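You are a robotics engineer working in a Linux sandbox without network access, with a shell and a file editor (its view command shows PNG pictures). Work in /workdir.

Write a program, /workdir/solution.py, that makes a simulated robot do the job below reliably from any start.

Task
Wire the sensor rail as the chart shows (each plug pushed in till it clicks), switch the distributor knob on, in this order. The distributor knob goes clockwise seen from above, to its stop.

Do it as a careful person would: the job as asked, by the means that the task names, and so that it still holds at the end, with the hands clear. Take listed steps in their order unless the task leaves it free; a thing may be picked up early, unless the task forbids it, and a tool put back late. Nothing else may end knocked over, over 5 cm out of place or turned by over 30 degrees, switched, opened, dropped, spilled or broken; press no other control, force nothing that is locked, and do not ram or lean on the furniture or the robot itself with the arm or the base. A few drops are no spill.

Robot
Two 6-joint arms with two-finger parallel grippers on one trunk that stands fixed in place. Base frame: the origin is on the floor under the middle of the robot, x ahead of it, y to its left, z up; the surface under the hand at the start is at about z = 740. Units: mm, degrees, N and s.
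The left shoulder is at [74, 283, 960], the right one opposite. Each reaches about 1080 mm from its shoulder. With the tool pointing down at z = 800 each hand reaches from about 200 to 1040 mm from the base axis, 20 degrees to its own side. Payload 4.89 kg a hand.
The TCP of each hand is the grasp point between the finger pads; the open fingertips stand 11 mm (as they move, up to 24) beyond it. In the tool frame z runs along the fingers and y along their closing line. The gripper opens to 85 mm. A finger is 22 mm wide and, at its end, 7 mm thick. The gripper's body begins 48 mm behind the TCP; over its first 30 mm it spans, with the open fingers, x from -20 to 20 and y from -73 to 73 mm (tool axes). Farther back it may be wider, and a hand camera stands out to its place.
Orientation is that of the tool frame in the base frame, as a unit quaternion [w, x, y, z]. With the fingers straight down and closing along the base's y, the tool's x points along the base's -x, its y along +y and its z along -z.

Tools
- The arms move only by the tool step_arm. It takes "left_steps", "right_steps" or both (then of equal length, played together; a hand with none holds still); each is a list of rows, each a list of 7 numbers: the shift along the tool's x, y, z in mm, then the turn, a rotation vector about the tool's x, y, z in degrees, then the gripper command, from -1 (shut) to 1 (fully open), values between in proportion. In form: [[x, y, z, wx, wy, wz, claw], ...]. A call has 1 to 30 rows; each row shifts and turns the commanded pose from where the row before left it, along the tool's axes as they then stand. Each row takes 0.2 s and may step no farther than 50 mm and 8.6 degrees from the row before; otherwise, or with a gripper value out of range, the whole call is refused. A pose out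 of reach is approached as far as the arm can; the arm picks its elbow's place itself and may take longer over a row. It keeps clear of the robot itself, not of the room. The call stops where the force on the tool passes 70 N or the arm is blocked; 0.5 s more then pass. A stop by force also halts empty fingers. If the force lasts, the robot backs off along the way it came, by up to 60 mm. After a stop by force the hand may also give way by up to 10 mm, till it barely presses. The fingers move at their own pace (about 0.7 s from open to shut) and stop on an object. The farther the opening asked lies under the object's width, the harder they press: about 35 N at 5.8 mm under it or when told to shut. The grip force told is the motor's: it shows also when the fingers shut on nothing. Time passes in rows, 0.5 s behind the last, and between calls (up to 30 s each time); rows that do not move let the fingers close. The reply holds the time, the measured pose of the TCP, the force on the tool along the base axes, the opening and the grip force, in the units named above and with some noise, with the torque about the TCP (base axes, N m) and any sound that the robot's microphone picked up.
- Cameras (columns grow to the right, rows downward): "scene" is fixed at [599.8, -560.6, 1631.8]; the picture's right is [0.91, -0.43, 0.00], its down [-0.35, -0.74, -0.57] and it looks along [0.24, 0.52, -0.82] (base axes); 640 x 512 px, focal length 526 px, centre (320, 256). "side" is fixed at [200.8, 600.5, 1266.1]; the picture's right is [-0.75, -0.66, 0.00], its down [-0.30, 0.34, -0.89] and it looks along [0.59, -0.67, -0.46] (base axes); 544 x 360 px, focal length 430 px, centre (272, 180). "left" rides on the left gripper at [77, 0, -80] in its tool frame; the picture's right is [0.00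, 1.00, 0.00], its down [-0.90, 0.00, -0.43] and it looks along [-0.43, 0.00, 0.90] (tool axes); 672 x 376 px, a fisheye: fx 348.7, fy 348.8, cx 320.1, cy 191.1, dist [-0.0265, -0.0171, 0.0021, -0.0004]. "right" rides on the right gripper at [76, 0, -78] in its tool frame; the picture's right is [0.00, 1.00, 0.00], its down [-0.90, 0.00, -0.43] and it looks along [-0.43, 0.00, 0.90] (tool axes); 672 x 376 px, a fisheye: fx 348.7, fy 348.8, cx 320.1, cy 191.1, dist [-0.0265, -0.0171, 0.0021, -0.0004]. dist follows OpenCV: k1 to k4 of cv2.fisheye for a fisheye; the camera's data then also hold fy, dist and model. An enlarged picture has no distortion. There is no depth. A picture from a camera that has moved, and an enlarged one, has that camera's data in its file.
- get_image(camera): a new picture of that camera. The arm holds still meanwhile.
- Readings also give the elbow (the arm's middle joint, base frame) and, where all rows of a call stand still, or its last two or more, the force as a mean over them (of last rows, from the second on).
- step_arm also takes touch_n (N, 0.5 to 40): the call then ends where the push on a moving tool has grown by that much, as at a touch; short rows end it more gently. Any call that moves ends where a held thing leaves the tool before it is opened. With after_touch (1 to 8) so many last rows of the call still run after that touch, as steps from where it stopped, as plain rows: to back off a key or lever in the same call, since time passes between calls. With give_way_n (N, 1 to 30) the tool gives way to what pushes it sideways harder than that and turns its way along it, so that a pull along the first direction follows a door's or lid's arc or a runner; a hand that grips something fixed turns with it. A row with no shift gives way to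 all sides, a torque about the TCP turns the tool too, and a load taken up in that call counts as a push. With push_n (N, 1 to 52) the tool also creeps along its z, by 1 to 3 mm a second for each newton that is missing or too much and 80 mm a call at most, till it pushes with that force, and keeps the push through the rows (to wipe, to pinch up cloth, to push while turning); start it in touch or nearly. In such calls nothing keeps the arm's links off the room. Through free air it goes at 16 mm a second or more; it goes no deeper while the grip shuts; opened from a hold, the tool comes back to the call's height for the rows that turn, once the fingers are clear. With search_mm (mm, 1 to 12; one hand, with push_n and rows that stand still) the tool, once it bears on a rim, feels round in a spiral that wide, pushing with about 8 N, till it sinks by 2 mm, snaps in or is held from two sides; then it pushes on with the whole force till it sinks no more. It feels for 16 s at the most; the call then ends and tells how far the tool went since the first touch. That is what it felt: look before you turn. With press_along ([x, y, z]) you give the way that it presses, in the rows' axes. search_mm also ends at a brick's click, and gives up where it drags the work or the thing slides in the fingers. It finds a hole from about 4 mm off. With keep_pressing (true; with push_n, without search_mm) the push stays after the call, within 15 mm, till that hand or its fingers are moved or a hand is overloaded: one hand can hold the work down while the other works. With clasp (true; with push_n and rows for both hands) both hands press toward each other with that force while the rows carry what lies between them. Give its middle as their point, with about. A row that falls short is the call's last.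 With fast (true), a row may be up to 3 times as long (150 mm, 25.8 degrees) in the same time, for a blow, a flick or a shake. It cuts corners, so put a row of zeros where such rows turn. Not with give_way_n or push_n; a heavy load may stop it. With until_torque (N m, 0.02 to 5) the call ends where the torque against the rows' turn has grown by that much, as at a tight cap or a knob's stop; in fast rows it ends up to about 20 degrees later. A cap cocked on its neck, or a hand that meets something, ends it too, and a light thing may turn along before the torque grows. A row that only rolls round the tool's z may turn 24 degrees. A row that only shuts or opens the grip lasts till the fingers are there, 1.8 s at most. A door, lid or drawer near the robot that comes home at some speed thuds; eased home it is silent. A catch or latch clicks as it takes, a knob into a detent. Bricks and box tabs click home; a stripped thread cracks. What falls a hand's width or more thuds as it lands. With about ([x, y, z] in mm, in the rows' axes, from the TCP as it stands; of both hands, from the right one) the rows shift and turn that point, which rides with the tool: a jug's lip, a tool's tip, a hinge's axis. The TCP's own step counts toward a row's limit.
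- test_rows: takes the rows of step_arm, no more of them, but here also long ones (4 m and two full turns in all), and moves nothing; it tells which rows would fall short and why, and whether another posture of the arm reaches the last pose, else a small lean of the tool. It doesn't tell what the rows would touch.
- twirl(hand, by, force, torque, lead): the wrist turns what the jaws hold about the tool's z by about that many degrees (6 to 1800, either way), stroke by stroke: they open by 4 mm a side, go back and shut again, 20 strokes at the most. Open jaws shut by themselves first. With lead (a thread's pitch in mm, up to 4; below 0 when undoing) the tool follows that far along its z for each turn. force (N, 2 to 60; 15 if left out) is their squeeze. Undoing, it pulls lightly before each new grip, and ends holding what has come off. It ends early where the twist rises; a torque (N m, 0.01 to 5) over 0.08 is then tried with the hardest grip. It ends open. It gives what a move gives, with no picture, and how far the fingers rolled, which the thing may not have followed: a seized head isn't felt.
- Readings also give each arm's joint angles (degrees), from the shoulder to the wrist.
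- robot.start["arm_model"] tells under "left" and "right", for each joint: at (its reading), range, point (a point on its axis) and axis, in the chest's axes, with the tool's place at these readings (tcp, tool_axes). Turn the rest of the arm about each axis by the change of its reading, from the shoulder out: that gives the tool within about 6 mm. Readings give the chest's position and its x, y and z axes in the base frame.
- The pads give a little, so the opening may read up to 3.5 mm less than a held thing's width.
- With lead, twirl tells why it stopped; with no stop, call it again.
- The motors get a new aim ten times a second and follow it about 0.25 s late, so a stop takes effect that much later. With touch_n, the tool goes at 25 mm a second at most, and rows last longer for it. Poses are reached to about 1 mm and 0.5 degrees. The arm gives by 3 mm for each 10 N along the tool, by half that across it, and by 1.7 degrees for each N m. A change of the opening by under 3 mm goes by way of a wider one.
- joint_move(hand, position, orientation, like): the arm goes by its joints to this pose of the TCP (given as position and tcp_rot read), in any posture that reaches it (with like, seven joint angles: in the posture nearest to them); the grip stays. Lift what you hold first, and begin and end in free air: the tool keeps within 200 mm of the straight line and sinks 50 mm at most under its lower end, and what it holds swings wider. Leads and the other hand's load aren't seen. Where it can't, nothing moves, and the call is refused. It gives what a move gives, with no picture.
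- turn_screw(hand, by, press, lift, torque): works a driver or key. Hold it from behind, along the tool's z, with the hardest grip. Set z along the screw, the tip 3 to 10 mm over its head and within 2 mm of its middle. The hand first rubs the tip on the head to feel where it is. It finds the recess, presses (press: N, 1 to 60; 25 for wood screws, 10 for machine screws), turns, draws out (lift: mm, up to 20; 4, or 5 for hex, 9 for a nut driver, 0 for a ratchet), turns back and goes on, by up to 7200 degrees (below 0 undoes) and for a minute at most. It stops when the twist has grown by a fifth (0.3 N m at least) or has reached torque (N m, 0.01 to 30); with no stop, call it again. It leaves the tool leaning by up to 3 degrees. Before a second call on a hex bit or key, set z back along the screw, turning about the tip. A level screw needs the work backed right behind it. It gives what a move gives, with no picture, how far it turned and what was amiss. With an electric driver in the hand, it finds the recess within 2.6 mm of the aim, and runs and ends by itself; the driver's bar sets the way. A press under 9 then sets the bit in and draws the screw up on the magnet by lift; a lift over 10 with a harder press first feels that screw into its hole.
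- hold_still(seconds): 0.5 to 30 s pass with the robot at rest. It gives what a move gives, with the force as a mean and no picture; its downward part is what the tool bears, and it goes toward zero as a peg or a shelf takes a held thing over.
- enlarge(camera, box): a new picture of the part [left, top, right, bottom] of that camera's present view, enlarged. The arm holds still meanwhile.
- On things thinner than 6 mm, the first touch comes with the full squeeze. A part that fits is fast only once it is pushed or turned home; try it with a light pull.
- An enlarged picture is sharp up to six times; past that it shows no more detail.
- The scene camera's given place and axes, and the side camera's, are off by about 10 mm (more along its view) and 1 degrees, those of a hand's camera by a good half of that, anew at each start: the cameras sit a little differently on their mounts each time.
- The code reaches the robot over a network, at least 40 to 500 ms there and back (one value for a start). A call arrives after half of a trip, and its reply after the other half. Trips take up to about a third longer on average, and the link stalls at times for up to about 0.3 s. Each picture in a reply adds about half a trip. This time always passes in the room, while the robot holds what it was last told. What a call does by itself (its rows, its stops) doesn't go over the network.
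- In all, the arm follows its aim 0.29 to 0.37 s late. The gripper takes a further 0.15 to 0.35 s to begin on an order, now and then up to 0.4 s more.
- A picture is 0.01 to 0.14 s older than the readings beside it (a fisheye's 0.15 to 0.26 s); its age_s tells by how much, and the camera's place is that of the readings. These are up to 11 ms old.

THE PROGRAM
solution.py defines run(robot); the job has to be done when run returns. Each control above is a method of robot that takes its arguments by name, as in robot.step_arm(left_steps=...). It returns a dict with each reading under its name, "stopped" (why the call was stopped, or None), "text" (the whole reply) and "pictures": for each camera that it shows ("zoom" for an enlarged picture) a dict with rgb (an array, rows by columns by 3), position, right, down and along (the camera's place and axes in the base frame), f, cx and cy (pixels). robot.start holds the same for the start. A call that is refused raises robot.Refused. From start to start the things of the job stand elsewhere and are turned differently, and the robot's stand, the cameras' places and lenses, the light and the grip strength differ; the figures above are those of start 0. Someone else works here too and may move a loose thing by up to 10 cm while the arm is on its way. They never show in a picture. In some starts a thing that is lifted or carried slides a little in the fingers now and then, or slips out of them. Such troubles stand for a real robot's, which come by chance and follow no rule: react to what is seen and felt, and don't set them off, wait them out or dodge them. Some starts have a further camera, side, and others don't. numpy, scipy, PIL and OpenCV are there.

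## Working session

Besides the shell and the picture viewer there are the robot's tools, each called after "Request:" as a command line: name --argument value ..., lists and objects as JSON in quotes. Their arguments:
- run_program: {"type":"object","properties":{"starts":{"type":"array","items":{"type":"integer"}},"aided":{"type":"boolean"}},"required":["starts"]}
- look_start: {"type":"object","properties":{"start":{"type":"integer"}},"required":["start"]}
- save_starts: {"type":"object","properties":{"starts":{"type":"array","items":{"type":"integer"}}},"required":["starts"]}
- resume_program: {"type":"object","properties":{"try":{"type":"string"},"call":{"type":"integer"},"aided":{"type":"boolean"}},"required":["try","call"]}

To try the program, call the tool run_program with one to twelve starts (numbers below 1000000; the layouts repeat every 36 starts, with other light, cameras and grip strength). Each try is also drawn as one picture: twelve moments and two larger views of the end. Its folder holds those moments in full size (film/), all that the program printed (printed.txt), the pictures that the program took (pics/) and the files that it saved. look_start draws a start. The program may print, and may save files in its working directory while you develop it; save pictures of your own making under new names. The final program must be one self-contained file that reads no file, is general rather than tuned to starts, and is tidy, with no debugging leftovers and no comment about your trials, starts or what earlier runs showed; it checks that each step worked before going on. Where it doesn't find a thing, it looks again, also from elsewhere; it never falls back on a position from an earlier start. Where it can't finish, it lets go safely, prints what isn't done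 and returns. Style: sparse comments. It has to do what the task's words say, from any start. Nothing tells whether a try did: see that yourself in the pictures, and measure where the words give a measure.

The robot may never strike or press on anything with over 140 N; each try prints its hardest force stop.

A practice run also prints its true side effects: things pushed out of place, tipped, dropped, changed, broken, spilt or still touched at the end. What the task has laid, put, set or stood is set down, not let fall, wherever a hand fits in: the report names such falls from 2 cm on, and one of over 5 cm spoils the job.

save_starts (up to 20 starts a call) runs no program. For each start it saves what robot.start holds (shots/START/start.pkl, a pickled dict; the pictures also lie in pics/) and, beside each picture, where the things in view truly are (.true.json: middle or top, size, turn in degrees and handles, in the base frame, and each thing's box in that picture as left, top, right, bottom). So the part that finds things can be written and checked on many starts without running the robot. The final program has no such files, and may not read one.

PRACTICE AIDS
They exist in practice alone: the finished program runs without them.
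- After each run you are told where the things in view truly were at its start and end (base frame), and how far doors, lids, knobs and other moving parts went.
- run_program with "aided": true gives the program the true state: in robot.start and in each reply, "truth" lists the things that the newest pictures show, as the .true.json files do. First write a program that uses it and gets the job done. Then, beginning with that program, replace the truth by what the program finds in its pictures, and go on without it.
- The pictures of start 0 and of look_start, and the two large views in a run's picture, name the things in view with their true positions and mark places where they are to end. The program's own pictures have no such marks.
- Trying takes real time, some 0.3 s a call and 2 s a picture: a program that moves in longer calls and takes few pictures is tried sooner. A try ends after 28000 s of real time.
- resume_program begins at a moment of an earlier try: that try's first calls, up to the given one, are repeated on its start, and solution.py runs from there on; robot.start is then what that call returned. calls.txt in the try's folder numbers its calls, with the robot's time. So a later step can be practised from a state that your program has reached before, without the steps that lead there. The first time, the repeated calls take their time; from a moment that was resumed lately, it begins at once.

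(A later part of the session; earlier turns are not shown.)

```bash
cd /workdir && cat src/d_job.py
```

```text
@dataclass
class Hold:
    """A plug in the fingers, or hanging from them by its cable: its tip and its direction in the tool's frame."""
    tip: np.ndarray
    way: np.ndarray
    least_opening: float

    @classmethod
    def of(cls, plug, position, axes):
        tip, way = axes.T @ (plug.along(TIP) - position), axes.T @ plug.axes[:, 0]
        return cls(tip * [1, 0, 1], unit(way * [1, 0, 1]), PLUG_WIDTHS[0] - 0.5)

    def pose(self, tip, yaw=0.0):
        """The tool's pose that holds the plug level, with its tip at a point."""
        axes = tool_axes(yaw, np.degrees(np.arctan2(self.way[2], -self.way[0])))
        return tip - axes @ self.tip, axes


class Job:
    def __init__(self, robot):
        self.robot = robot
        self.hands = [Hand(robot, "left"), Hand(robot, "right")]
        self.hand = self.hands[1]
        self.seated = {}
        self.leads = []
        self.refused = []
        self.left_lying = []
        self.wire = None
        self.moves = []
        self.pops = 0
        self.strained = False
        self.setbacks = 0
        self.stalled = 0

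    def use(self, hand):
        for other in self.hands:
            if other is not hand:
                other.park()
        self.hand = hand
        return hand

    def prepare(self):
        frame = find_rail(self.use(self.hands[1]))
        for hand in self.hands[::-1]:
            hand.frame = frame
            calibrate(self.use(hand))
            frame = hand.frame

    @property
    def open_wires(self):
        return [wire for wire in CHART if not all(name in self.seated for name in wire[:2])]

    @property
    def loops(self):
        return [finished(wire) for wire in CHART if wire not in self.open_wires]

    def hands_near(self, point):
        """Both hands, the handier one for this place first."""
        side = (self.hand.frame[0] @ point + self.hand.frame[1])[1]
        return sorted(self.hands, key=lambda hand: -hand.sign * side - 200 * (hand is self.hand))

    def view_from(self, eye):
        options = ((hand, hand.camera_pose(eye - lower * Z, tool_axes(0, -2))) for hand in self.hands_near(eye) for lower in range(0, 200, 20))
        hand, pose = first_of(((hand, pose) for hand, pose in options if hand.reaches([pose])), "the viewpoint is out of reach")
        self.use(hand).go(hand.rise(150) + [pose], opening=18, step=48, settle=1)
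        bands = [np.array(band) + eye[1] for band in ((-620, -410, -200), (200, 410, 620), (-210, 0, 210))]
        views = [hand.look(lattice(np.zeros(3), X, Y, [-400, 40], band)) for band in bands if abs(band[1]) < 600]
        return TopView(views, (-420, 110), (-620, 620))

    def survey(self):
        """Find the leads that still have a loose plug, from as many viewpoints as it takes."""
        unsure = {colour: [wire for wire in self.open_wires if wire[2] == colour] for _, _, colour in self.open_wires}
        options, found = {colour: [] for colour in unsure}, {}
        for eye in VIEWPOINTS:
            top = self.view_from(np.array(eye, float))
            for plug in self.seated.values():
                top.hide(plug)
            for colour, wires in list(unsure.items()):
                seated = [self.seated[name] for wire in wires for name in wire[:2] if name in self.seated]
                options[colour] += possible_leads(top, colour, len(wires), seated, self.leads)
                found[colour] = likeliest_leads(options[colour], len(wires))
                if sum(lead.doubt < 14 - self.setbacks for lead in found[colour]) == len(wires):
                    del unsure[colour]
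            if not unsure:
                break
        self.leads = [lead for leads in found.values() for lead in leads]

    def has_room(self, pose):
        """Whether the gripper keeps off the rail and the seated plugs."""
        if pose[0][0] < -120:
            return True
        gaps = [gripper_gap(pose, plug.points) - PLUG_R for plug in self.seated.values()]
        return min(gaps + [gripper_gap(pose, rail_points())]) > 3

    def hand_that_reaches(self, poses):
        return next((hand for hand in self.hands_near((poses[0][0] + poses[-1][0]) / 2) if hand.reaches(poses)), None)

    def choose_hand(self, point, yaw, goal, goal_yaw=0.0, pitches=(15, 20, 25, 10)):
        """A hand and a pitch with which the fingers can grasp at one point and go to another, or None."""
        for pitch in pitches:
            ends = grasp_pose(point, yaw, pitch), grasp_pose(goal, goal_yaw, pitch)
            if abs(yaw) < 135 and self.has_room(ends[0]):
                hand = self.hand_that_reaches([(place + rise * Z, axes) for place, axes in ends for rise in (0, 90)])
                if hand:
                    return hand, pitch
        return None

    def hand_for(self, plug, socket):
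        if not plug.score or any(np.linalg.norm(plug.position - place) < 6 for place in self.refused):
            return None
        return self.choose_hand(plug.along(BODY_MIDDLE), plug.yaw, seated_plug(plug.colour, socket).along(BODY_MIDDLE))

    def can_lift(self, lead):
        return all(np.linalg.norm(lead.middle - place) > 8 for place in self.left_lying)

    def cables_besides(self, lead, index):
        """All cables, but for the stretch of this lead around one place along its path."""
        rest = lead.path[np.abs(np.arange(len(lead.path)) - index) > 14]
        return [replace(other, path=rest) if other is lead else other for other in self.leads + self.loops]

    def crowded(self, pose, lead, index, opening, own_plug=None):
        leads = self.cables_besides(lead, index)
        plugs = [end for other in leads for end in other.ends if end is not own_plug]
        return crowding(pose, plugs, [other.path for other in leads], opening)

    def cable_grips(self, lead, indices):
        """Where the fingers have room on a lead's cable, as (crowding, index, point, yaw toward the left plug)."""
        for i in indices:
            point, yaw = lead.path[i] * [1, 1, 0] + CABLE_R * Z, float(yaw_of(lead.path[i - 3] - lead.path[i + 3]))
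            crowd = self.crowded(grasp_pose(point, yaw), lead, i, CABLE_OPENING)
            if crowd < 0.9 + 0.06 * self.setbacks and all(np.linalg.norm(point - place) > 14 for place in self.refused):
                yield crowd + max(0, TABLE_EDGE - 15 - point[0]) / 150, i, point, yaw

    def hover(self, hand, point, yaw, pitch, aside=0.0):
        """A close picture of a point along the line on which the fingers would approach it, or from beside that."""
        point_aside = point + aside * heading(np.array(yaw + 90))
        poses = (hand.camera_pose(point_aside - 215 * tool_axes(yaw, pitch + more)[:, 2], tool_axes(yaw, pitch + more + lean))
                 for more in (0, 7, 14, -7) for lean in range(-8, 8, 2))
        pose = first_of((p for p in poses if hand.spare_reach(*p) > 8), "the place is out of the camera's reach")
        self.use(hand).go(hand.rise(135) + [pose], opening=OPENING, step=48, settle=2)
        return close_view(hand.look(lattice(point, X, Y, [-48, 48], [-48, 48])), point)

    def check_clear(self, top, cables, point, yaw, inner, outer):
        """Shadows can pass for a black cable, so black counts only where one is known to be near."""
        near = any(distance_to(point[:2], lead.path[:, :2]) < 32 for lead in cables if lead.colour == "black")
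        if clutter_beside(top, ["yellow"] + ["black"] * near, point, yaw, inner, outer) > 18 * max(1, self.setbacks - 4):
            raise Trouble("a cable lies in the fingers' way")

    def close_on(self, hand, point, yaw, pitch, opening, widths):
        """Come down along the fingers, and shut them on a thing whose width is to be within widths."""
        position, axes = grasp_pose(point, yaw, pitch)
        back = -axes[:, 2]
        hand.go([(position + 100 * back, axes), (position + 62 * back, axes)], opening=opening)
        hand.trim(lambda: position + 62 * back - hand.position, 1.2, 2)
        stopped = hand.shift(-56 * back, step=5, touch_n=10)
        if not stopped:
            hand.shift(position - (3 if point[2] < PLUG_R + 2 else 0) * back - hand.position, step=1, touch_n=4)
        if hand.position[2] > position[2] + 3.2:
            raise Trouble("the fingers met something on their way down")
        hand.grip(0)
        if not widths[0] < hand.opening < widths[1]:
            raise Trouble(f"the fingers closed to {hand.opening:.1f} mm")

    def take_plug(self, hand, lead, guess, pitch):
        self.refused.append(guess.position)
        point = guess.along(BODY_MIDDLE)
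        top = self.hover(hand, point, guess.yaw, pitch)
        seen = find_again(top, guess)
        if seen is None:
            raise Trouble("the plug is not where it was")
        cables = self.cables_besides(lead, lead.index_of(guess))
        self.check_clear(top, cables, seen.along(BODY_MIDDLE), seen.yaw, 9.5, OPENING / 2 + 8)
        toward = np.sign((hand.frame[0].T @ (hand.shoulder - hand.frame[1]) - point) @ heading(np.array(guess.yaw + 90)))
        plug = fit_plug([top, self.hover(hand, point, guess.yaw, pitch, 85 * toward)], seen)
        if plug.score < 0.3 or plug.position[2] > 40:
            raise Trouble("the plug's outline could not be made out")
        self.close_on(hand, plug.along(BODY_MIDDLE), plug.yaw, np.clip(pitch - plug.dip, 5, 30), OPENING, PLUG_WIDTHS)
        self.refused = []
        return Hold.of(plug, hand.position, hand.axes)

    def take_cable(self, hand, lead, index, point, yaw):
        self.refused.append(point)
        top = self.hover(hand, point, yaw, 0)
        seen = find_cable(top, lead.colour, point, yaw)
        if seen is None:
            raise Trouble("the cable is not where it was")
        self.check_clear(top, self.cables_besides(lead, index), *seen, 6.5, CABLE_OPENING / 2 + 8)
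        self.close_on(hand, *seen, 0, CABLE_OPENING, CABLE_WIDTHS)
        self.refused = []

    def haul(self, hand, poses, least_opening, **how):
        """Move with a lead in the fingers."""
        stopped = hand.follow(poses, step=20, **how)
        if hand.opening < least_opening:
            raise Trouble("the lead slipped out of the fingers")
        if stopped or np.linalg.norm(hand.position - poses[-1][0]) > 8:
            raise Trouble("the lead could not be carried to its place")

    def carry(self, hand, hold, tip, yaw=0.0, height=80.0):
        """Over everything else to a place above the tip's goal, slowly enough to feel a cable going taut."""
        above, axes = hold.pose(tip * [1, 1, 0] + height * Z, yaw)
        lifted = hand.target + hand.axes[:, 2] * min(above[2] - hand.target[2], height) / hand.axes[2, 2]
        self.haul(hand, [(lifted, None), (above, axes)], hold.least_opening, touch_n=7)

    def push_in(self, hand, hold, socket):
        """Returns whether the plug clicked in."""
        mouth = socket_point(socket)
        self.carry(hand, hold, mouth - 14 * X)
        if hand.follow([hold.pose(mouth - 14 * X)], step=5, touch_n=8) or hand.opening < hold.least_opening:
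            return False
        hand.trim(lambda: (mouth - hand.point(hold.tip)) * [0, 1, 1], 0.7)
        mark = len(hand.heard)
        hand.shift(8 * X, step=4, touch_n=8) or hand.shift(24 * X, step=1, touch_n=17)
        if "snap" not in hand.heard[mark:] and hand.opening > hold.least_opening:
            hand.follow([], settle=3, push_n=20, search_mm=6, press_along=list(hand.axes.T @ X))
            hand.aim = hand.measured
        if "snap" in hand.heard[mark:]:
            return True
        hand.shift((mouth - 16 * X - hand.point(hold.tip)) * X, step=4)
        return False

    def let_go(self, hand):
        """Open just enough, as a neighbouring plug may be close, and draw back along the fingers."""
        hand.move(hand.position, opening=max(18.0, hand.opening if hand.claw > -1 else 0))
        hand.follow([(hand.target - 70 * hand.axes[:, 2], None)], step=15)

    def put_down(self, hand, hold, spot):
        self.carry(hand, hold, spot.along(TIP), spot.yaw)
        if not hand.follow([hold.pose(spot.along(TIP) + 8 * Z, spot.yaw)], step=5, touch_n=7):
            hand.shift(-10 * Z, step=1, touch_n=4)
        self.let_go(hand)

    def plug_in(self, lead, plug, socket):
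        choice = self.hand_for(plug, socket)
        if choice is None:
            self.refused, self.left_lying = [], []
            raise Trouble("the plug cannot be grasped")
        hand, pitch = choice
        hold = self.take_plug(hand, lead, plug, pitch)
        if not self.push_in(hand, hold, socket):
            self.put_down(hand, hold, replace(plug, position=plug.position - max(0, plug.position[0] + 60) * X))
            raise Trouble(f"the plug did not click into {socket}")
        self.seated[socket] = seated_plug(plug.colour, socket)
        self.leads[self.leads.index(lead)] = replace(lead, ends=tuple(self.seated[socket] if end is plug else end for end in lead.ends))
        self.moves, self.left_lying, self.stalled = [], [], 0
        self.let_go(hand)

    def lay_out(self, lead, spots):
        """Lift a lead by its bend, clear of all else, and lay it out on the best of the spots that a hand can reach."""
        middle, span = len(lead.path) // 2, min(25, 11 + 3 * max(0, self.setbacks - 4))
        covered = any(depth_in(footprint(loop), lead.points) > 0 for loop in self.loops)
        grips = [(2 * crowd + abs(i - middle) / 8, i, point, yaw)
                 for crowd, i, point, yaw in self.cable_grips(lead, range(middle - span, middle + span + 1))]
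        for (_, i, point, yaw), (_, spot) in sorted(itertools.product(grips, spots), key=lambda pair: pair[0][0] + pair[1][0]):
            yaw = wrap(2 * yaw) / 2
            hang = HANG + 4 * abs(i - middle)
            ways = [(hand, raising(hand, lead, point, yaw, hang, 0.0 if covered else 0.6), laying(hand, spot, yaw, hang))
                    for hand in self.hands_near((point + spot.middle) / 2)]
            if way := next(filter(all, ways), None):
                break
        else:
            self.refused = []
            self.left_lying.append(lead.middle)
            raise Trouble("the lead cannot be lifted")
        hand, up, down = way
        self.moves.append(spot)
        self.take_cable(hand, lead, i, point, yaw)
        self.haul(hand, [(place + hand.target - up[0][0], None) for place, _ in up[1:]], CABLE_WIDTHS[0], touch_n=7)
        self.haul(hand, down[:1], CABLE_WIDTHS[0], settle=3)
        self.haul(hand, down[1:-1] + [(down[-1][0] + 12 * Z, None)], CABLE_WIDTHS[0])
        hand.shift(-11 * Z, step=2, touch_n=4)
        self.let_go(hand)

    def drag(self, lead, plug, socket):
        """Draw the loose plug of a half-wired lead by its cable to where it can be grasped for its socket."""
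        fixed, end = partner_of(socket), lead.index_of(plug)
        spots = []
        for spot in (swung(plug.colour, fixed, float(yaw)) for yaw in range(-110, 111, 5) if abs(yaw) > 20):
            cost = np.linalg.norm(spot.position - plug.position) / 600 + (spot.yaw * (SOCKETS[socket] - SOCKETS[fixed]) < 0)
            cost += sum(2 * crowded_by(spot, other) for other in self.leads if other is not lead) + 3 * (not self.hand_for(spot, socket))
            spots.append((cost + sum(2 * hindrance(spot, wire) for wire in CHART if wire not in self.open_wires), spot))
        options = []
        for crowd, i, point, yaw in self.cable_grips(lead, [abs(end - n) for n in range(7, 46, 2)]):
            length = 4 * abs(i - end)
            enclosed = any(depth_in(footprint(loop), point[None]) > 0 for loop in self.loops)
            for cost, spot in spots:
                goal = spot.along(TAIL - length)
                cost += 2 * crowd + 1.5 * enclosed + length / 120 + max(0, TABLE_EDGE + 30 - goal[0]) / 40
                cost += crowding(grasp_pose(goal, spot.yaw), [], [loop.path for loop in self.loops], CABLE_OPENING)
                options.append((cost, i, point, wrap(yaw + 180 * (end > 0)), length, spot))
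        for _, i, point, yaw, length, spot in sorted(options, key=itemgetter(0)):
            choice = self.choose_hand(point, yaw, spot.along(TAIL - length), spot.yaw, [0])
            if choice:
                break
        else:
            self.refused = []
            raise Trouble("neither the plug nor its cable can be grasped")
        hand = choice[0]
        self.take_cable(hand, lead, i, point, yaw)
        hand.shift(hand.axes[:, 0] * np.clip(plug.along(TIP)[0] + 60, 10, 70) + 8 * Z, step=10, touch_n=5)
        self.put_down(hand, Hold(np.array([TAIL - TIP - length, 0, FINGERTIP - PLUG_R]), -X, CABLE_WIDTHS[0]), spot)

    def take_seated(self, hand, plug):
        point = plug.along(BODY_MIDDLE)
        position, axes = grasp_pose(point, 0, 20)
        self.use(hand).go(hand.rise(150) + [(position - 100 * axes[:, 2], axes)], opening=18.5, step=48)
        try:
            self.close_on(hand, point, 0, 20, 18.5, PLUG_WIDTHS)
        finally:
            if hand.claw == -1 and hand.opening < PLUG_WIDTHS[0]:
                print(f"The plug in {plug.socket} has come out.")
                del self.seated[plug.socket]

    def feel_seated(self, plugs):
        """Grip each plug where it should sit and push it home. Returns whether all were there."""
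        for plug in plugs:
            pose = grasp_pose(plug.along(BODY_MIDDLE), 0, 20)
            hand = self.hand_that_reaches([pose]) or self.hands_near(plug.position)[0]
            with suppress(Trouble):
                self.take_seated(hand, plug)
                hand.shift(12 * X, step=1, touch_n=17)
            self.let_go(hand)
        return all(plug.socket in self.seated for plug in plugs)

    def start_over(self, plug):
        """Pull out the plug of a half-wired lead, hoist the lead by it, and lay it out in the open."""
        self.stalled = 0
        others = [lead for lead in self.leads + self.loops if plug not in lead.ends]
        position, axes = grasp_pose(plug.along(BODY_MIDDLE), 0, 20)
        hold = Hold.of(plug, position, axes)
        k = wire_sockets(wire_at(plug.socket)).index(plug.socket)
        for spot in sorted(layouts(plug.colour), key=lambda spot: sum(overlap(spot, other) for other in others)
                           + np.linalg.norm(spot.middle - plug.position) / 600):
            poses = [hold.pose(tip) for tip in hoisting(plug, spot, k)]
            if hand := self.hand_that_reaches([(position, axes), *poses]):
                break
        else:
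            raise Trouble("the lead cannot be taken out again")
        self.take_seated(hand, plug)
        mark = len(hand.heard)
        stopped = hand.shift(-30 * X, step=2, touch_n=25)
        hand.heard = hand.heard[:mark]  # this pop is meant
        if stopped:
            raise Trouble(f"the plug did not come out of {plug.socket}")
        del self.seated[plug.socket]
        self.haul(hand, poses, hold.least_opening, touch_n=7)
        self.put_down(hand, hold, spot.ends[k])

    def recover(self):
        """After a step that went wrong: set down what is held, and get clear."""
        hand = self.hand
        if hand.claw == -1 and hand.opening > 2 and hand.position[2] > 35:
            if hand.position[0] > -75:
                hand.shift((-75 - hand.position[0]) * X, step=10, touch_n=6)
            hand.shift((24 - hand.position[2]) * Z, step=4, touch_n=5)
        self.let_go(hand)

    def advance(self):
        """Take the next step: plug something in, or make room for that."""
        lone = [plug for name, plug in self.seated.items() if partner_of(name) not in self.seated]
        self.stalled += 1
        if lone and self.stalled > 5:
            return self.start_over(lone[0])
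        planner = Planner(self.hands, self.hand_for, self.can_lift, self.moves)
        loose = [lead for lead in self.leads if len(lead.loose) == 2]
        begun = [lead for lead in self.leads if len(lead.loose) == 1]
        wires = [wire for wire in self.open_wires if not any(name in self.seated for name in wire[:2])]

        def plan():
            return planner.plan(loose, wires, [self.wire] if self.moves and self.wire in wires else [])[1]

        def move(lead, steps, keep_clear=(), goal=None):
            def clash(spot):
                others = 1.5 * sum(overlap(spot, other) for other in self.leads if other is not lead)
                if goal:
                    return others + 12 * (not planner.lifters(spot) & planner.layers(goal))
                return others + 1.5 * sum(step.blocked_by(spot) for step in keep_clear) + 0.5 * sum(overlap(spot, loop) for loop in self.loops)

            self.lay_out(lead, planner.parking(lead, loose, wires, [step.wire for _, step, _ in steps], clash))

        if begun:
            lead, plug = begun[0], begun[0].loose[0]
            fixed = next(end for end in lead.ends if end.socket)
            socket = partner_of(fixed.socket)
            free = self.hand_for(plug, socket) and self.crowded(usual_grasp(plug), lead, lead.index_of(plug), OPENING, plug) < 1.0
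            in_way = [other for other in loose if planner.lifters(other) and crowded_by(plug, other) > (0.75 if free else 0.3)]
            if in_way and len(self.moves) < 3:
                move(in_way[0], plan())
            elif free:
                self.plug_in(lead, plug, socket)
            elif self.setbacks < 3 and any(depth_in(footprint(loop), plug.position[None]) > 27 for loop in self.loops):
                self.start_over(fixed)
            else:
                self.drag(lead, plug, socket)
            return
        steps = plan()
        if not steps:
            raise Trouble("no lead for the open wires was found")
        source, step, aside = steps[0]
        self.wire = step.wire
        if aside:
            move(max(aside, key=step.blocked_by), steps, [step])
        elif step.lead is not source:
            move(source, steps, goal=step.lead)
        else:
            self.plug_in(source, step.first, step.socket)

    def wire_up(self):
        for _ in range(80):
            try:
                pops = sum(hand.heard.count("pop") for hand in self.hands)
                if pops > self.pops:
                    self.feel_seated(list(self.seated.values()))
                    self.pops = pops
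                if self.open_wires:
                    self.survey()
                    self.advance()
                else:
                    top = self.view_from(np.array(VIEWPOINTS[0], float))
                    if self.feel_seated([plug for plug in self.seated.values() if self.strained or not still_seated(top, plug)]):
                        return
                self.setbacks = 0
            except Trouble as trouble:
                print(f"Trying again: {trouble}.")
                self.strained |= bool(self.hand.reply["stopped"])
                self.recover()
                self.setbacks += 1
                if self.setbacks > 14:
                    break
        raise Trouble("the wiring could not be finished")

    def lamp_light(self, hand):
        """How bright the distributor's lamp is, against the housing around it."""
        poses = (hand.facing(LAMP, 230, tool_axes(0, pitch)) for pitch in range(5, 50, 5))
        pose = first_of((p for p in poses if hand.reaches([p])), "the lamp is out of the camera's reach")
        hand.go(hand.rise(170) + [pose], opening=60, settle=2)
        view = hand.look(lattice(LAMP, X, Y, [-40, 40], [-30, 90]))
        image, _ = view.warp(lattice(LAMP, X, Y, np.arange(-10, 10.1, 0.5), np.arange(-10, 10.1, 0.5)))
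        return np.median(image[16:25, 16:25, 1]) / np.median(image[..., 1])

    def switch_on(self):
        def pose(hand, lean, yaw, lift):
            outward = yaw_of(KNOB - hand.frame[0].T @ (hand.shoulder - hand.frame[1]))
            axes = turn("ZYZ", outward, -lean, yaw - outward) @ tool_axes()
            return KNOB + (3 + lean / 6) * Z - (FINGERTIP + lift) * axes[:, 2], axes

        hand, lean = first_of(((hand, lean) for lean in range(0, 40, 3) for hand in self.hands_near(KNOB)
                               if hand.spare_reach(*pose(hand, lean, 0, 0)) > 15), "the knob is out of reach")
        unlit = self.lamp_light(self.use(hand))
        for _ in range(3):
            hand.go([pose(hand, lean, 45, 60), pose(hand, lean, 45, 25)], opening=34)
            hand.trim(lambda: pose(hand, lean, 45, 25)[0] - hand.position, 1.0)
            hand.follow([pose(hand, lean, 45, 0)], step=3, touch_n=6)
            hand.grip(10)
            at_stop = hand.follow([pose(hand, lean, yaw, 0) for yaw in range(42, -79, -3)], until_torque=0.4)
            hand.move(hand.position, hand.axes, opening=30)
            hand.follow([(hand.target - 60 * hand.axes[:, 2], None)], step=15)
            if at_stop and self.lamp_light(hand) > 1.8 * unlit:
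                return
        raise Trouble("the knob did not reach its stop with the lamp lit")


def run(robot):
    job = Job(robot)
    try:
        job.prepare()
        job.wire_up()
        job.switch_on()
        print("The rail is wired and the distributor is on.")
    except (Trouble, robot.Refused) as trouble:
        job.recover()
        missing = [f"the lead from {a} to {b}" for a, b, _ in job.open_wires] + ["switching the distributor on"]
        print(f"Giving up: {trouble}. Not done: {', '.join(missing)}.")
    job.hand.park()
    for hand in job.hands:
        hand.withdraw(*hand.home)
```

```bash
cd /workdir && for s in 268 270 280 281 271; do echo "== $s"; ls runs/026_start$s; grep -v '^\s*$' runs/026_start$s/printed.txt | cut -c1-150 | head -90; done
```

```text
== 268
calls.txt
film.png
log.pkl
log.txt
printed.txt
raw00.jpg
raw01.jpg
raw02.jpg
raw03.jpg
raw04.jpg
raw05.jpg
raw06.jpg
raw07.jpg
raw08.jpg
raw09.jpg
raw10.jpg
raw11.jpg
raw12.jpg
raw13.jpg
raw14.jpg
raw15.jpg
raw16.jpg
raw17.jpg
raw18.jpg
raw19.jpg
raw20.jpg
raw21.jpg
raw22.jpg
solution.py
state.pkl
top00.jpg
top01.jpg
top02.jpg
top03.jpg
top04.jpg
top05.jpg
top06.jpg
top07.jpg
top08.jpg
top09.jpg
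top10.jpg
top11.jpg
top12.jpg
top13.jpg
top14.jpg
top15.jpg
top16.jpg
top17.jpg
top18.jpg
top19.jpg
top20.jpg
top21.jpg
top22.jpg
trace.txt
Trying again: the fingers closed to 0.1 mm.
Trying again: the fingers closed to 0.0 mm.
Trying again: the fingers closed to 0.1 mm.
Trying again: the fingers closed to 0.0 mm.
Trying again: the fingers closed to 0.0 mm.
Trying again: the fingers closed to 0.0 mm.
Trying again: the fingers closed to 0.0 mm.
Trying again: the fingers closed to 0.2 mm.
Trying again: the fingers closed to 2.0 mm.
The rail is wired and the distributor is on.
== 270
calls.txt
film.png
log.pkl
log.txt
printed.txt
raw00.jpg
raw01.jpg
raw02.jpg
raw03.jpg
raw04.jpg
raw05.jpg
raw06.jpg
raw07.jpg
raw08.jpg
raw09.jpg
raw10.jpg
raw11.jpg
raw12.jpg
raw13.jpg
raw14.jpg
raw15.jpg
raw16.jpg
raw17.jpg
raw18.jpg
raw19.jpg
raw20.jpg
raw21.jpg
raw22.jpg
raw23.jpg
raw24.jpg
raw25.jpg
raw26.jpg
raw27.jpg
raw28.jpg
raw29.jpg
raw30.jpg
raw31.jpg
raw32.jpg
raw33.jpg
raw34.jpg
raw35.jpg
raw36.jpg
raw37.jpg
raw38.jpg
raw39.jpg
solution.py
state.pkl
top00.jpg
top01.jpg
top02.jpg
top03.jpg
top04.jpg
top05.jpg
top06.jpg
top07.jpg
top08.jpg
top09.jpg
top10.jpg
top11.jpg
top12.jpg
top13.jpg
top14.jpg
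top15.jpg
top16.jpg
top17.jpg
top18.jpg
top19.jpg
top20.jpg
top21.jpg
top22.jpg
top23.jpg
top24.jpg
top25.jpg
top26.jpg
top27.jpg
top28.jpg
top29.jpg
top30.jpg
top31.jpg
top32.jpg
top33.jpg
top34.jpg
top35.jpg
top36.jpg
top37.jpg
top38.jpg
top39.jpg
trace.txt
Trying again: the lead cannot be lifted.
Trying again: a cable lies in the fingers' way.
Trying again: a cable lies in the fingers' way.
Trying again: a cable lies in the fingers' way.
Trying again: the lead cannot be lifted.
Trying again: a cable lies in the fingers' way.
Trying again: a cable lies in the fingers' way.
Trying again: the lead cannot be lifted.
Trying again: the lead cannot be lifted.
Trying again: the lead could not be carried to its place.
Trying again: a cable lies in the fingers' way.
Trying again: a cable lies in the fingers' way.
Trying again: the plug cannot be grasped.
Trying again: a cable lies in the fingers' way.
Trying again: a cable lies in the fingers' way.
Trying again: the plug cannot be grasped.
Trying again: a cable lies in the fingers' way.
Trying again: the fingers met something on their way down.
Trying again: the plug cannot be grasped.
Trying again: the fingers met something on their way down.
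Trying again: the fingers met something on their way down.
Trying again: the plug cannot be grasped.
The rail is wired and the distributor is on.
== 280
calls.txt
film.png
log.pkl
log.txt
printed.txt
raw00.jpg
raw01.jpg
raw02.jpg
raw03.jpg
raw04.jpg
raw05.jpg
raw06.jpg
raw07.jpg
raw08.jpg
raw09.jpg
raw10.jpg
raw11.jpg
raw12.jpg
raw13.jpg
raw14.jpg
raw15.jpg
raw16.jpg
raw17.jpg
raw18.jpg
raw19.jpg
raw20.jpg
raw21.jpg
raw22.jpg
solution.py
state.pkl
top00.jpg
top01.jpg
top02.jpg
top03.jpg
top04.jpg
top05.jpg
top06.jpg
top07.jpg
top08.jpg
top09.jpg
top10.jpg
top11.jpg
top12.jpg
top13.jpg
top14.jpg
top15.jpg
top16.jpg
top17.jpg
top18.jpg
top19.jpg
top20.jpg
top21.jpg
top22.jpg
trace.txt
Trying again: the plug is not where it was.
Trying again: the cable is not where it was.
Trying again: the cable is not where it was.
Trying again: neither the plug nor its cable can be grasped.
Trying again: the plug is not where it was.
EXP start over PORT 1
The rail is wired and the distributor is on.
== 281
calls.txt
film.png
log.pkl
log.txt
printed.txt
raw00.jpg
raw01.jpg
raw02.jpg
raw03.jpg
raw04.jpg
raw05.jpg
raw06.jpg
raw07.jpg
raw08.jpg
raw09.jpg
raw10.jpg
raw11.jpg
raw12.jpg
raw13.jpg
raw14.jpg
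raw15.jpg
raw16.jpg
raw17.jpg
raw18.jpg
raw19.jpg
raw20.jpg
raw21.jpg
raw22.jpg
raw23.jpg
solution.py
state.pkl
top00.jpg
top01.jpg
top02.jpg
top03.jpg
top04.jpg
top05.jpg
top06.jpg
top07.jpg
top08.jpg
top09.jpg
top10.jpg
top11.jpg
top12.jpg
top13.jpg
top14.jpg
top15.jpg
top16.jpg
top17.jpg
top18.jpg
top19.jpg
top20.jpg
top21.jpg
top22.jpg
top23.jpg
trace.txt
Trying again: a cable lies in the fingers' way.
Trying again: a cable lies in the fingers' way.
Trying again: a cable lies in the fingers' way.
Trying again: a cable lies in the fingers' way.
Trying again: the lead cannot be lifted.
Trying again: a cable lies in the fingers' way.
The rail is wired and the distributor is on.
== 271
calls.txt
film.png
log.pkl
log.txt
printed.txt
raw00.jpg
raw01.jpg
raw02.jpg
raw03.jpg
raw04.jpg
raw05.jpg
raw06.jpg
raw07.jpg
raw08.jpg
raw09.jpg
raw10.jpg
raw11.jpg
raw12.jpg
raw13.jpg
raw14.jpg
raw15.jpg
raw16.jpg
solution.py
state.pkl
top00.jpg
top01.jpg
top02.jpg
top03.jpg
top04.jpg
top05.jpg
top06.jpg
top07.jpg
top08.jpg
top09.jpg
top10.jpg
top11.jpg
top12.jpg
top13.jpg
top14.jpg
top15.jpg
top16.jpg
trace.txt
Trying again: the right hand did not arrive: it fell short.
The rail is wired and the distributor is on.
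```

```bash
cd /workdir && cat src/a_base.py
```

```text
"""Wire the sensor rail as its chart shows, then switch the distributor on.

Lengths are in mm and angles in degrees. Once the rail is found, all places are in the rail frame: its origin
is on the table under the middle of the distributor's socket face, x points into the sockets, y left, z up.
"""
import itertools
from contextlib import suppress
from dataclasses import dataclass, replace
from functools import cache, cached_property
from operator import itemgetter

import cv2
import numpy as np
from scipy.ndimage import map_coordinates
from scipy.optimize import least_squares, minimize
from scipy.spatial import ConvexHull
from scipy.spatial.distance import cdist
from scipy.spatial.transform import Rotation

CHART = [("CLAMP", "PORT 2", "yellow"), ("STOP", "PORT 1", "yellow"), ("LIFT", "PORT 5", "black"),
         ("EJECT", "PORT 4", "black"), ("PART", "PORT 8", "yellow"), ("TOOL", "PORT 6", "yellow")]

TABLE_Z = 740.0
TABLE_EDGE = -318.0
PORTS = {f"PORT {n}": 135.0 - 30 * n for n in range(1, 9)}
SOCKETS = {"CLAMP": 290.0, "STOP": 230.0, "LIFT": 170.0, **PORTS, "EJECT": -170.0, "PART": -230.0, "TOOL": -290.0}
SOCKET_Z = 45.0
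RAIL_TOP = 77.0
PLATE_END, PLATE_TOP = 326.0, 25.0
SEATED_X = -17.0
KNOB = np.array([35.0, 75.0, 83.0])
LAMP = np.array([36.0, 15.0, 79.0])

# Places along a plug's axis, from its middle.
TAIL, BODY_REAR, BODY_MIDDLE, BODY_FRONT, TIP = -27.0, -17.0, -5.0, 7.0, 27.0
PLUG_R = 7.0
CABLE_R = 2.3
CABLE_LENGTH = 382.0
HANG = 228.0

VIEWPOINTS = [(-280, 0, 560), (-260, -330, 480), (-260, 330, 480), (-340, 0, 460)]

FINGERTIP = 23.6
OPENING, CABLE_OPENING = 22.0, 16.0
PLUG_WIDTHS, CABLE_WIDTHS = (11.5, 15.2), (2.0, 6.0)
X, Y, Z = np.eye(3)


class Trouble(Exception):
    """A step that did not work."""


def first_of(options, otherwise):
    for option in options:
        return option
    raise Trouble(otherwise)


def unit(v):
    v = np.asarray(v, float)
    return v / (np.linalg.norm(v, axis=-1, keepdims=True) + 1e-12)


def heading(yaw):
    a = np.radians(yaw)
    return np.stack([np.cos(a), np.sin(a), np.zeros_like(a)], -1)


def yaw_of(v):
    v = np.asarray(v)
    return np.degrees(np.arctan2(v[..., 1], v[..., 0]))


def wrap(angle):
    return (angle + 180) % 360 - 180


def turn(axes, *angles):
    return Rotation.from_euler(axes, angles if len(angles) > 1 else angles[0], degrees=True).as_matrix()


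def tool_axes(yaw=0.0, pitch=0.0, roll=0.0):
    """Fingers down, leaning ahead by pitch, with the hand's camera behind them."""
    return turn("ZYX", yaw, -pitch, roll) @ np.diag([-1.0, 1.0, -1.0])


def lattice(origin, down, right, rows, cols):
    return origin + np.asarray(rows)[:, None, None] * down + np.asarray(cols)[None, :, None] * right


def socket_point(name):
    return np.array([0.0, SOCKETS[name], SOCKET_Z])


class View:
    """A picture with its camera. mount corrects the camera's given pose; frame is the frame of all points."""

    def __init__(self, picture, mount=np.zeros(6), frame=(np.eye(3), np.zeros(3))):
        self.picture = picture
        self.rgb = picture["rgb"]
        axes = Rotation.from_matrix(np.array([picture[k] for k in ("right", "down", "along")]).T).as_matrix()
        self.eye = frame[0].T @ (np.asarray(picture["position"]) + axes @ mount[:3] - frame[1])
        self.axes = frame[0].T @ axes @ Rotation.from_rotvec(mount[3:], degrees=True).as_matrix()
        self.focal = np.array([picture["f"], picture.get("fy", picture["f"])])
        self.centre = np.array([picture["cx"], picture["cy"]])
        self.dist = picture["dist"] if picture.get("model") == "fisheye" else None

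    def project(self, points):
        q = (np.asarray(points, float) - self.eye) @ self.axes
        if self.dist is None:
            return q[..., :2] / np.maximum(q[..., 2:], 1e-3) * self.focal + self.centre
        r = np.hypot(q[..., 0], q[..., 1]) + 1e-9
        t = np.arctan2(r, q[..., 2])
        bent = t * (1 + sum(k * t ** (2 * i + 2) for i, k in enumerate(self.dist)))
        return q[..., :2] * (bent / r)[..., None] * self.focal + self.centre

    def warp(self, points):
        """The colours at a lattice of points, and which of the points are in the picture."""
        uv = self.project(points).astype(np.float32)
        rows, cols = self.rgb.shape[:2]
        seen = (uv > 1).all(-1) & (uv[..., 0] < cols - 2) & (uv[..., 1] < rows - 2)
        image = cv2.remap(self.rgb, uv[..., 0], uv[..., 1], cv2.INTER_LINEAR, borderMode=cv2.BORDER_REPLICATE)
        return image.astype(np.float32), seen

    def at_height(self, points, z):
        """Where the lines of sight through the points reach the height z."""
        sight = np.asarray(points, float) - self.eye
        return self.eye + sight * ((z - self.eye[2]) / sight[..., 2])[..., None]


class Hand:
    def __init__(self, robot, side):
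        self.robot, self.side = robot, side
        self.sign = 1 if side == "left" else -1
        self.frame = (np.eye(3), np.zeros(3))
        self.mount = np.zeros(6)
        self.claw = 1.0
        self.heard = ""
        self.parked = False
        self._read(robot.start)
        self.aim = self.home = self.measured
        self.lens = robot.start["pictures"][side]
        camera = View(self.lens, frame=self.measured)
        self.camera_at, self.camera_axes = camera.eye, camera.axes

        model = robot.start["arm_model"][side]
        points, axes = np.array(model["point"]), np.array(model["axis"])
        self.shoulder = points[0] + robot.start["chest position"]
        self.arm_length = sum(np.linalg.norm(np.cross(points[i + 1] - points[i], axes[1])) for i in (2, 3))
        self.arm_offset = abs((points[6] - points[0]) @ axes[1])
        self.wrist_link = abs((points[6] - points[4]) @ axes[5])
        self.tool_length = abs((np.array(model["tcp"]) - points[5]) @ axes[6])

    def _read(self, reply):
        w, x, y, z = reply[f"{self.side}_tcp_rot"]
        self.measured = (Rotation.from_quat([x, y, z, w]).as_matrix(), np.array(reply[f"{self.side}_position"]))
        self.reply = reply
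        self.opening = reply[f"{self.side}_opening"]
        self._listen(reply)

    def _listen(self, reply):
        self.heard += " ".join(line for line in reply["text"].splitlines() if line.startswith("heard"))
        return reply

    @property
    def position(self):
        return self.frame[0].T @ (self.measured[1] - self.frame[1])

    @property
    def axes(self):
        return self.frame[0].T @ self.measured[0]

    @property
    def target(self):
        return self.frame[0].T @ (self.aim[1] - self.frame[1])

    @property
    def force(self):
        return self.frame[0].T @ self.reply[f"{self.side}_ft_force"]

    def point(self, in_tool):
        return self.position + self.axes @ in_tool

    def spare_reach(self, position, axes):
        """How far the arm is from being stretched out at this pose, or from meeting the trunk or the other arm."""
        place, along = self.frame[0] @ position + self.frame[1], self.frame[0] @ axes[:, 2]
        x, y, z = place - self.tool_length * (along + Z)
        nearest = np.interp(self.sign * y, [200, 283, 380], [230, 290, 320]) - 0.3 * np.clip(z - 765, 0, 200)
        room = min(x - nearest, self.sign * place[1] + 90 + 1.3 * max(0, place[0] - 290))
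        wrist = place - self.tool_length * along - self.shoulder
        out = np.hypot(*wrist[:2])
        if out < 1.3 * self.arm_offset:
            return -100.0
        ahead = heading(yaw_of(wrist) + self.sign * np.degrees(np.arcsin(self.arm_offset / out)))
        link = unit(np.cross(along, np.cross(Z, ahead)))
        inner = wrist - self.wrist_link * link * np.sign(link @ ahead)
        return min(room, self.arm_length - np.hypot(inner @ ahead, inner[2]))

    def reaches(self, poses):
        return all(self.spare_reach(*pose) > 10 for pose in poses)

    def move(self, position, axes=None, **how):
        return self.follow([(position, axes)], **how)

    def shift(self, by, **how):
        return self.move(self.target + by, **how)

    def follow(self, poses, opening=None, step=35.0, settle=0, **limits):
        """Go through the poses in straight lines. Returns why the robot stopped, or None."""
        if opening is not None:
            self.claw = float(np.clip(opening / 42.5 - 1, -1, 1))
        self.parked = False
        rot, pos = self.aim
        rows = []
        for position, axes in poses:
            goal = self.frame[0] @ position + self.frame[1]
            spin = np.zeros(3) if axes is None else Rotation.from_matrix(rot.T @ self.frame[0] @ axes).as_rotvec()
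            n = max(1, int(np.ceil(max(np.linalg.norm(goal - pos) / step, np.degrees(np.linalg.norm(spin)) / 8))))
            stride = (goal - pos) / n
            for _ in range(n):
                row = [*(rot.T @ stride), *np.degrees(spin / n), self.claw]
                rot, pos = rot @ Rotation.from_rotvec(spin / n).as_matrix(), pos + stride
                rows.append(([float(v) for v in row], (rot, pos)))
        rows += [([0.0] * 6 + [self.claw], (rot, pos))] * settle
        for first in range(0, len(rows), 30):
            batch = rows[first:first + 30]
            self._read(self.robot.step_arm(**{f"{self.side}_steps": [row for row, _ in batch]}, **limits))
            self.aim = batch[-1][1]
            if self.reply["stopped"]:
                self.aim = self.measured
                return self.reply["stopped"]
        if np.linalg.norm(self.force) < 3:
            # The robot's own aim is not reported, so ours is drawn toward where the unloaded tool really is.
            error = self.measured[1] - pos
            share = 1.0 if np.linalg.norm(error) > 6 else 0.3
            twist = Rotation.from_matrix(rot.T @ self.measured[0]).as_rotvec()
            self.aim = (rot @ Rotation.from_rotvec(share * twist).as_matrix(), pos + share * error)
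        return None

    def go(self, poses, **how):
        """A move through free air that has to arrive."""
        stopped = self.follow(poses, **how)
        if stopped or np.linalg.norm(self.position - poses[-1][0]) > 10:
            raise Trouble(f"the {self.side} hand did not arrive: {stopped or 'it fell short'}")

    def grip(self, opening):
        self.shift(np.zeros(3), opening=opening)

    def trim(self, error_of, tolerance, tries=4):
        """Nudge the tool till error_of() is small: the joints stick, so one move may miss by a millimetre or two."""
        for _ in range(tries):
            if np.linalg.norm(error_of()) < tolerance:
                break
            self.shift(0.8 * error_of())

    def camera_pose(self, eye, axes):
        """The tool's pose that puts the camera at eye."""
        return eye - axes @ (self.camera_at + self.camera_axes @ self.mount[:3]), axes

    def facing(self, point, distance, axes):
        return self.camera_pose(point - distance * axes @ self.camera_axes[:, 2], axes)

    def look(self, at=None):
        """A picture from the hand's camera, enlarged around the points at, if given."""
        if at is None:
            return View(self._listen(self.robot.get_image(camera=self.side))["pictures"][self.side], self.mount, self.frame)
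        rot, pos = self.measured
        lens = dict(self.lens, position=pos + rot @ self.camera_at)
        lens["right"], lens["down"], lens["along"] = (rot @ self.camera_axes).T
        uv = View(lens, self.mount, self.frame).project(np.reshape(at, (-1, 3)))
        size = np.array(self.lens["rgb"].shape[1::-1])
        low = np.clip(uv.min(0) - 3, 0, size - 40)
        high = np.clip(uv.max(0) + 3, low + 40, size)
        reply = self._listen(self.robot.enlarge(camera=self.side, box=[int(v) for v in (*low, *high)]))
        return View(reply["pictures"]["zoom"], self.mount, self.frame)

    def rise(self, height):
        """Straight up to this height over the table."""
        lack = TABLE_Z + height - self.measured[1][2]
        return [(self.target + lack * Z, None)] if lack > 5 else []

    def withdraw(self, axes, place):
        """Up and away to a pose given in the base frame."""
        self.follow(self.rise(200) + [(self.frame[0].T @ (place - self.frame[1]), self.frame[0].T @ axes)], step=48)

    def park(self):
        if not self.parked:
            self.withdraw(tool_axes(), np.array([380.0, 680.0 * self.sign, 1130.0]))
            self.parked = True


def disc(radius, inner=-1.0):
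    r = np.hypot(*np.mgrid[-int(radius):int(radius) + 1, -int(radius):int(radius) + 1])
    return ((r <= radius) & (r > inner)).astype(np.float32)


def mean_over(image, kernel):
    return cv2.filter2D(image, -1, kernel / kernel.sum())


def peaks(score, radius, floor):
    """Local maxima as (row, column), the best first."""
    top = (score >= cv2.dilate(score, disc(radius).astype(np.uint8))) & (score > floor)
    found = []
    for p in sorted(np.argwhere(top), key=lambda p: -score[tuple(p)]):
        if all(np.hypot(*(p - q)) > radius for q in found):
            found.append(p)
    return found


def spot_distributor(view):
    """A rough rail frame from the big amber block in a picture, or None."""
    ground = lattice(Z * (TABLE_Z + RAIL_TOP), X, Y, np.arange(300, 1150, 2.0), np.arange(-700, 700, 2.0))
    image, seen = view.warp(ground)
    hue, saturation, value = cv2.split(cv2.cvtColor(image.astype(np.uint8), cv2.COLOR_RGB2HSV))
    amber = (seen & (hue > 15) & (hue < 34) & (saturation > 130) & (value > 45)).astype(np.float32)
    solid = (mean_over(amber, disc(9)) > 0.45).astype(np.uint8)
    count, labels, stats, _ = cv2.connectedComponentsWithStats(solid)
    for label in 1 + np.argsort(-stats[1:count, cv2.CC_STAT_AREA]):
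        points = ground[labels == label][:, :2]
        spread, directions = np.linalg.eigh(np.cov(points.T)) if len(points) > 1200 else (np.zeros(2), None)
        if 200 < np.sqrt(12 * spread[1]) < 330 and np.sqrt(12 * spread[0]) < 130:
            inward = directions[:, 0] * np.sign(directions[0, 0])
            back = np.percentile((points - points.mean(0)) @ inward, 97)
            return turn("z", yaw_of(inward)), np.array([*(points.mean(0) + (back - 48) * inward), TABLE_Z])
    return None


def find_ports(view):
    """The pixels of the eight port holes, from port 1 on, or None."""
    pitch = 0.25
    face = lattice(SOCKET_Z * Z, -Z, -Y, np.arange(-55, 55, pitch), np.arange(-190, 190, pitch))
    image, seen = view.warp(face)
    red, chroma = image[..., 0], image[..., 0] - image[..., 2]
    rim = disc(5.5 / pitch, 4 / pitch)
    bright = mean_over(red, rim) + 5
    amber = np.minimum(mean_over(chroma, rim) / bright, 0.6)
    score = (1 - mean_over(red, disc(2.6 / pitch)) / bright) * np.maximum(amber, 0)
    score *= cv2.erode(seen.astype(np.uint8), disc(24).astype(np.uint8), borderValue=0)
    spots = np.array(peaks(score, 10 / pitch, 0.12)[:12])
    if len(spots) < 8:
        return None
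    holes = []
    offsets = np.mgrid[-18:19, -18:19]
    for row, col in spots:
        patch = red[row - 18:row + 19, col - 18:col + 19]
        dark, light = np.percentile(patch, [10, 75])
        weight = np.clip((0.3 * dark + 0.7 * light - patch) / (0.5 * (light - dark) + 1e-6), 0, 1) * disc(18)
        holes.append(face[row, col] - pitch * (offsets * weight).sum((1, 2)) @ [Z, Y] / weight.sum())
    basis = np.vander(np.arange(8.0), 4)
    for chosen in itertools.combinations(holes, 8):
        row = np.array(sorted(chosen, key=lambda p: -p[1]))
        even = basis @ np.linalg.lstsq(basis, row, rcond=None)[0]
        if np.abs(row - even).max() < 0.6 and 150 < row[0, 1] - row[7, 1] < 300:
            return view.project(row)
    return None


def fit_mount(hand, sightings):
    """Fit the camera's mounting error and the rail frame to the port holes seen from several poses."""
    ports = np.array([socket_point(name) for name in PORTS])

    def frame_of(v):
        return turn("z", v[9]), v[6:9].copy()

    def residuals(v):
        errors = [v[:3] / 10, v[3:6], [(v[8] - TABLE_Z) / 5]]
        for picture, pixels in sightings:
            view = View(picture, v[:6], frame_of(v))
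            mm_per_pixel = np.linalg.norm(ports - view.eye, axis=1)[:, None] / view.focal
            errors.append(((view.project(ports) - pixels) * mm_per_pixel).ravel() / 0.3)
        return np.concatenate(errors)

    fit = least_squares(residuals, [*hand.mount, *hand.frame[1], yaw_of(hand.frame[0][:, 0])], loss="soft_l1")
    hand.mount, hand.frame = fit.x[:6], frame_of(fit.x)
    return 0.3 * np.sqrt(np.mean(fit.fun[7:].reshape(len(sightings), -1) ** 2, axis=1))


def calibrate(hand):
    middle = SOCKET_Z * Z
    toward = 0.6 * yaw_of(hand.frame[0].T @ (hand.frame[1] - hand.shoulder))
    poses = [(330, 0, 18, 0), (250, 28, 20, 0), (230, 0, 36, 0), (250, -28, 20, 0), (240, 0, 2, 0),
             (250, 0, 22, 18), (250, 0, 22, -18), (380, 0, 10, 0), (300, 15, 30, 0), (300, -15, 30, 0)]
    sightings = []
    for count, (nearest, yaw, pitch, roll) in enumerate(poses, 1):
        axes = tool_axes(toward + yaw, pitch, roll)
        options = (hand.facing(middle, distance, axes) for distance in range(nearest, 480, 15))
        pose = next((p for p in options if hand.spare_reach(*p) > 15), None)
        if pose is None or hand.follow([pose], opening=85, settle=3):
            continue
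        span = 150 if sightings else 175
        view = hand.look(lattice(middle, Z, Y, [-30, 30], [-span, span]))
        pixels = find_ports(view)
        if pixels is not None:
            sightings.append((view.picture, pixels))
            errors = fit_mount(hand, sightings)
            if errors.max() > 0.6 and len(sightings) > 3:
                del sightings[errors.argmax()]
                errors = fit_mount(hand, sightings)
            if count >= 7 and len(sightings) >= 5 and errors.max() < 0.6:
                return
    raise Trouble(f"the {hand.side} camera could not make out the distributor's ports")


def find_rail(hand):
    for y, pitch in ((-100, 20), (-300, 15), (100, 15), (-100, 35), (-100, 0)):
        hand.follow([(np.array([470.0, y, 1150.0]), tool_axes(0, pitch))], opening=0, settle=1)
        frame = spot_distributor(hand.look())
        if frame is not None:
            return frame
    raise Trouble("the distributor was not found")
```

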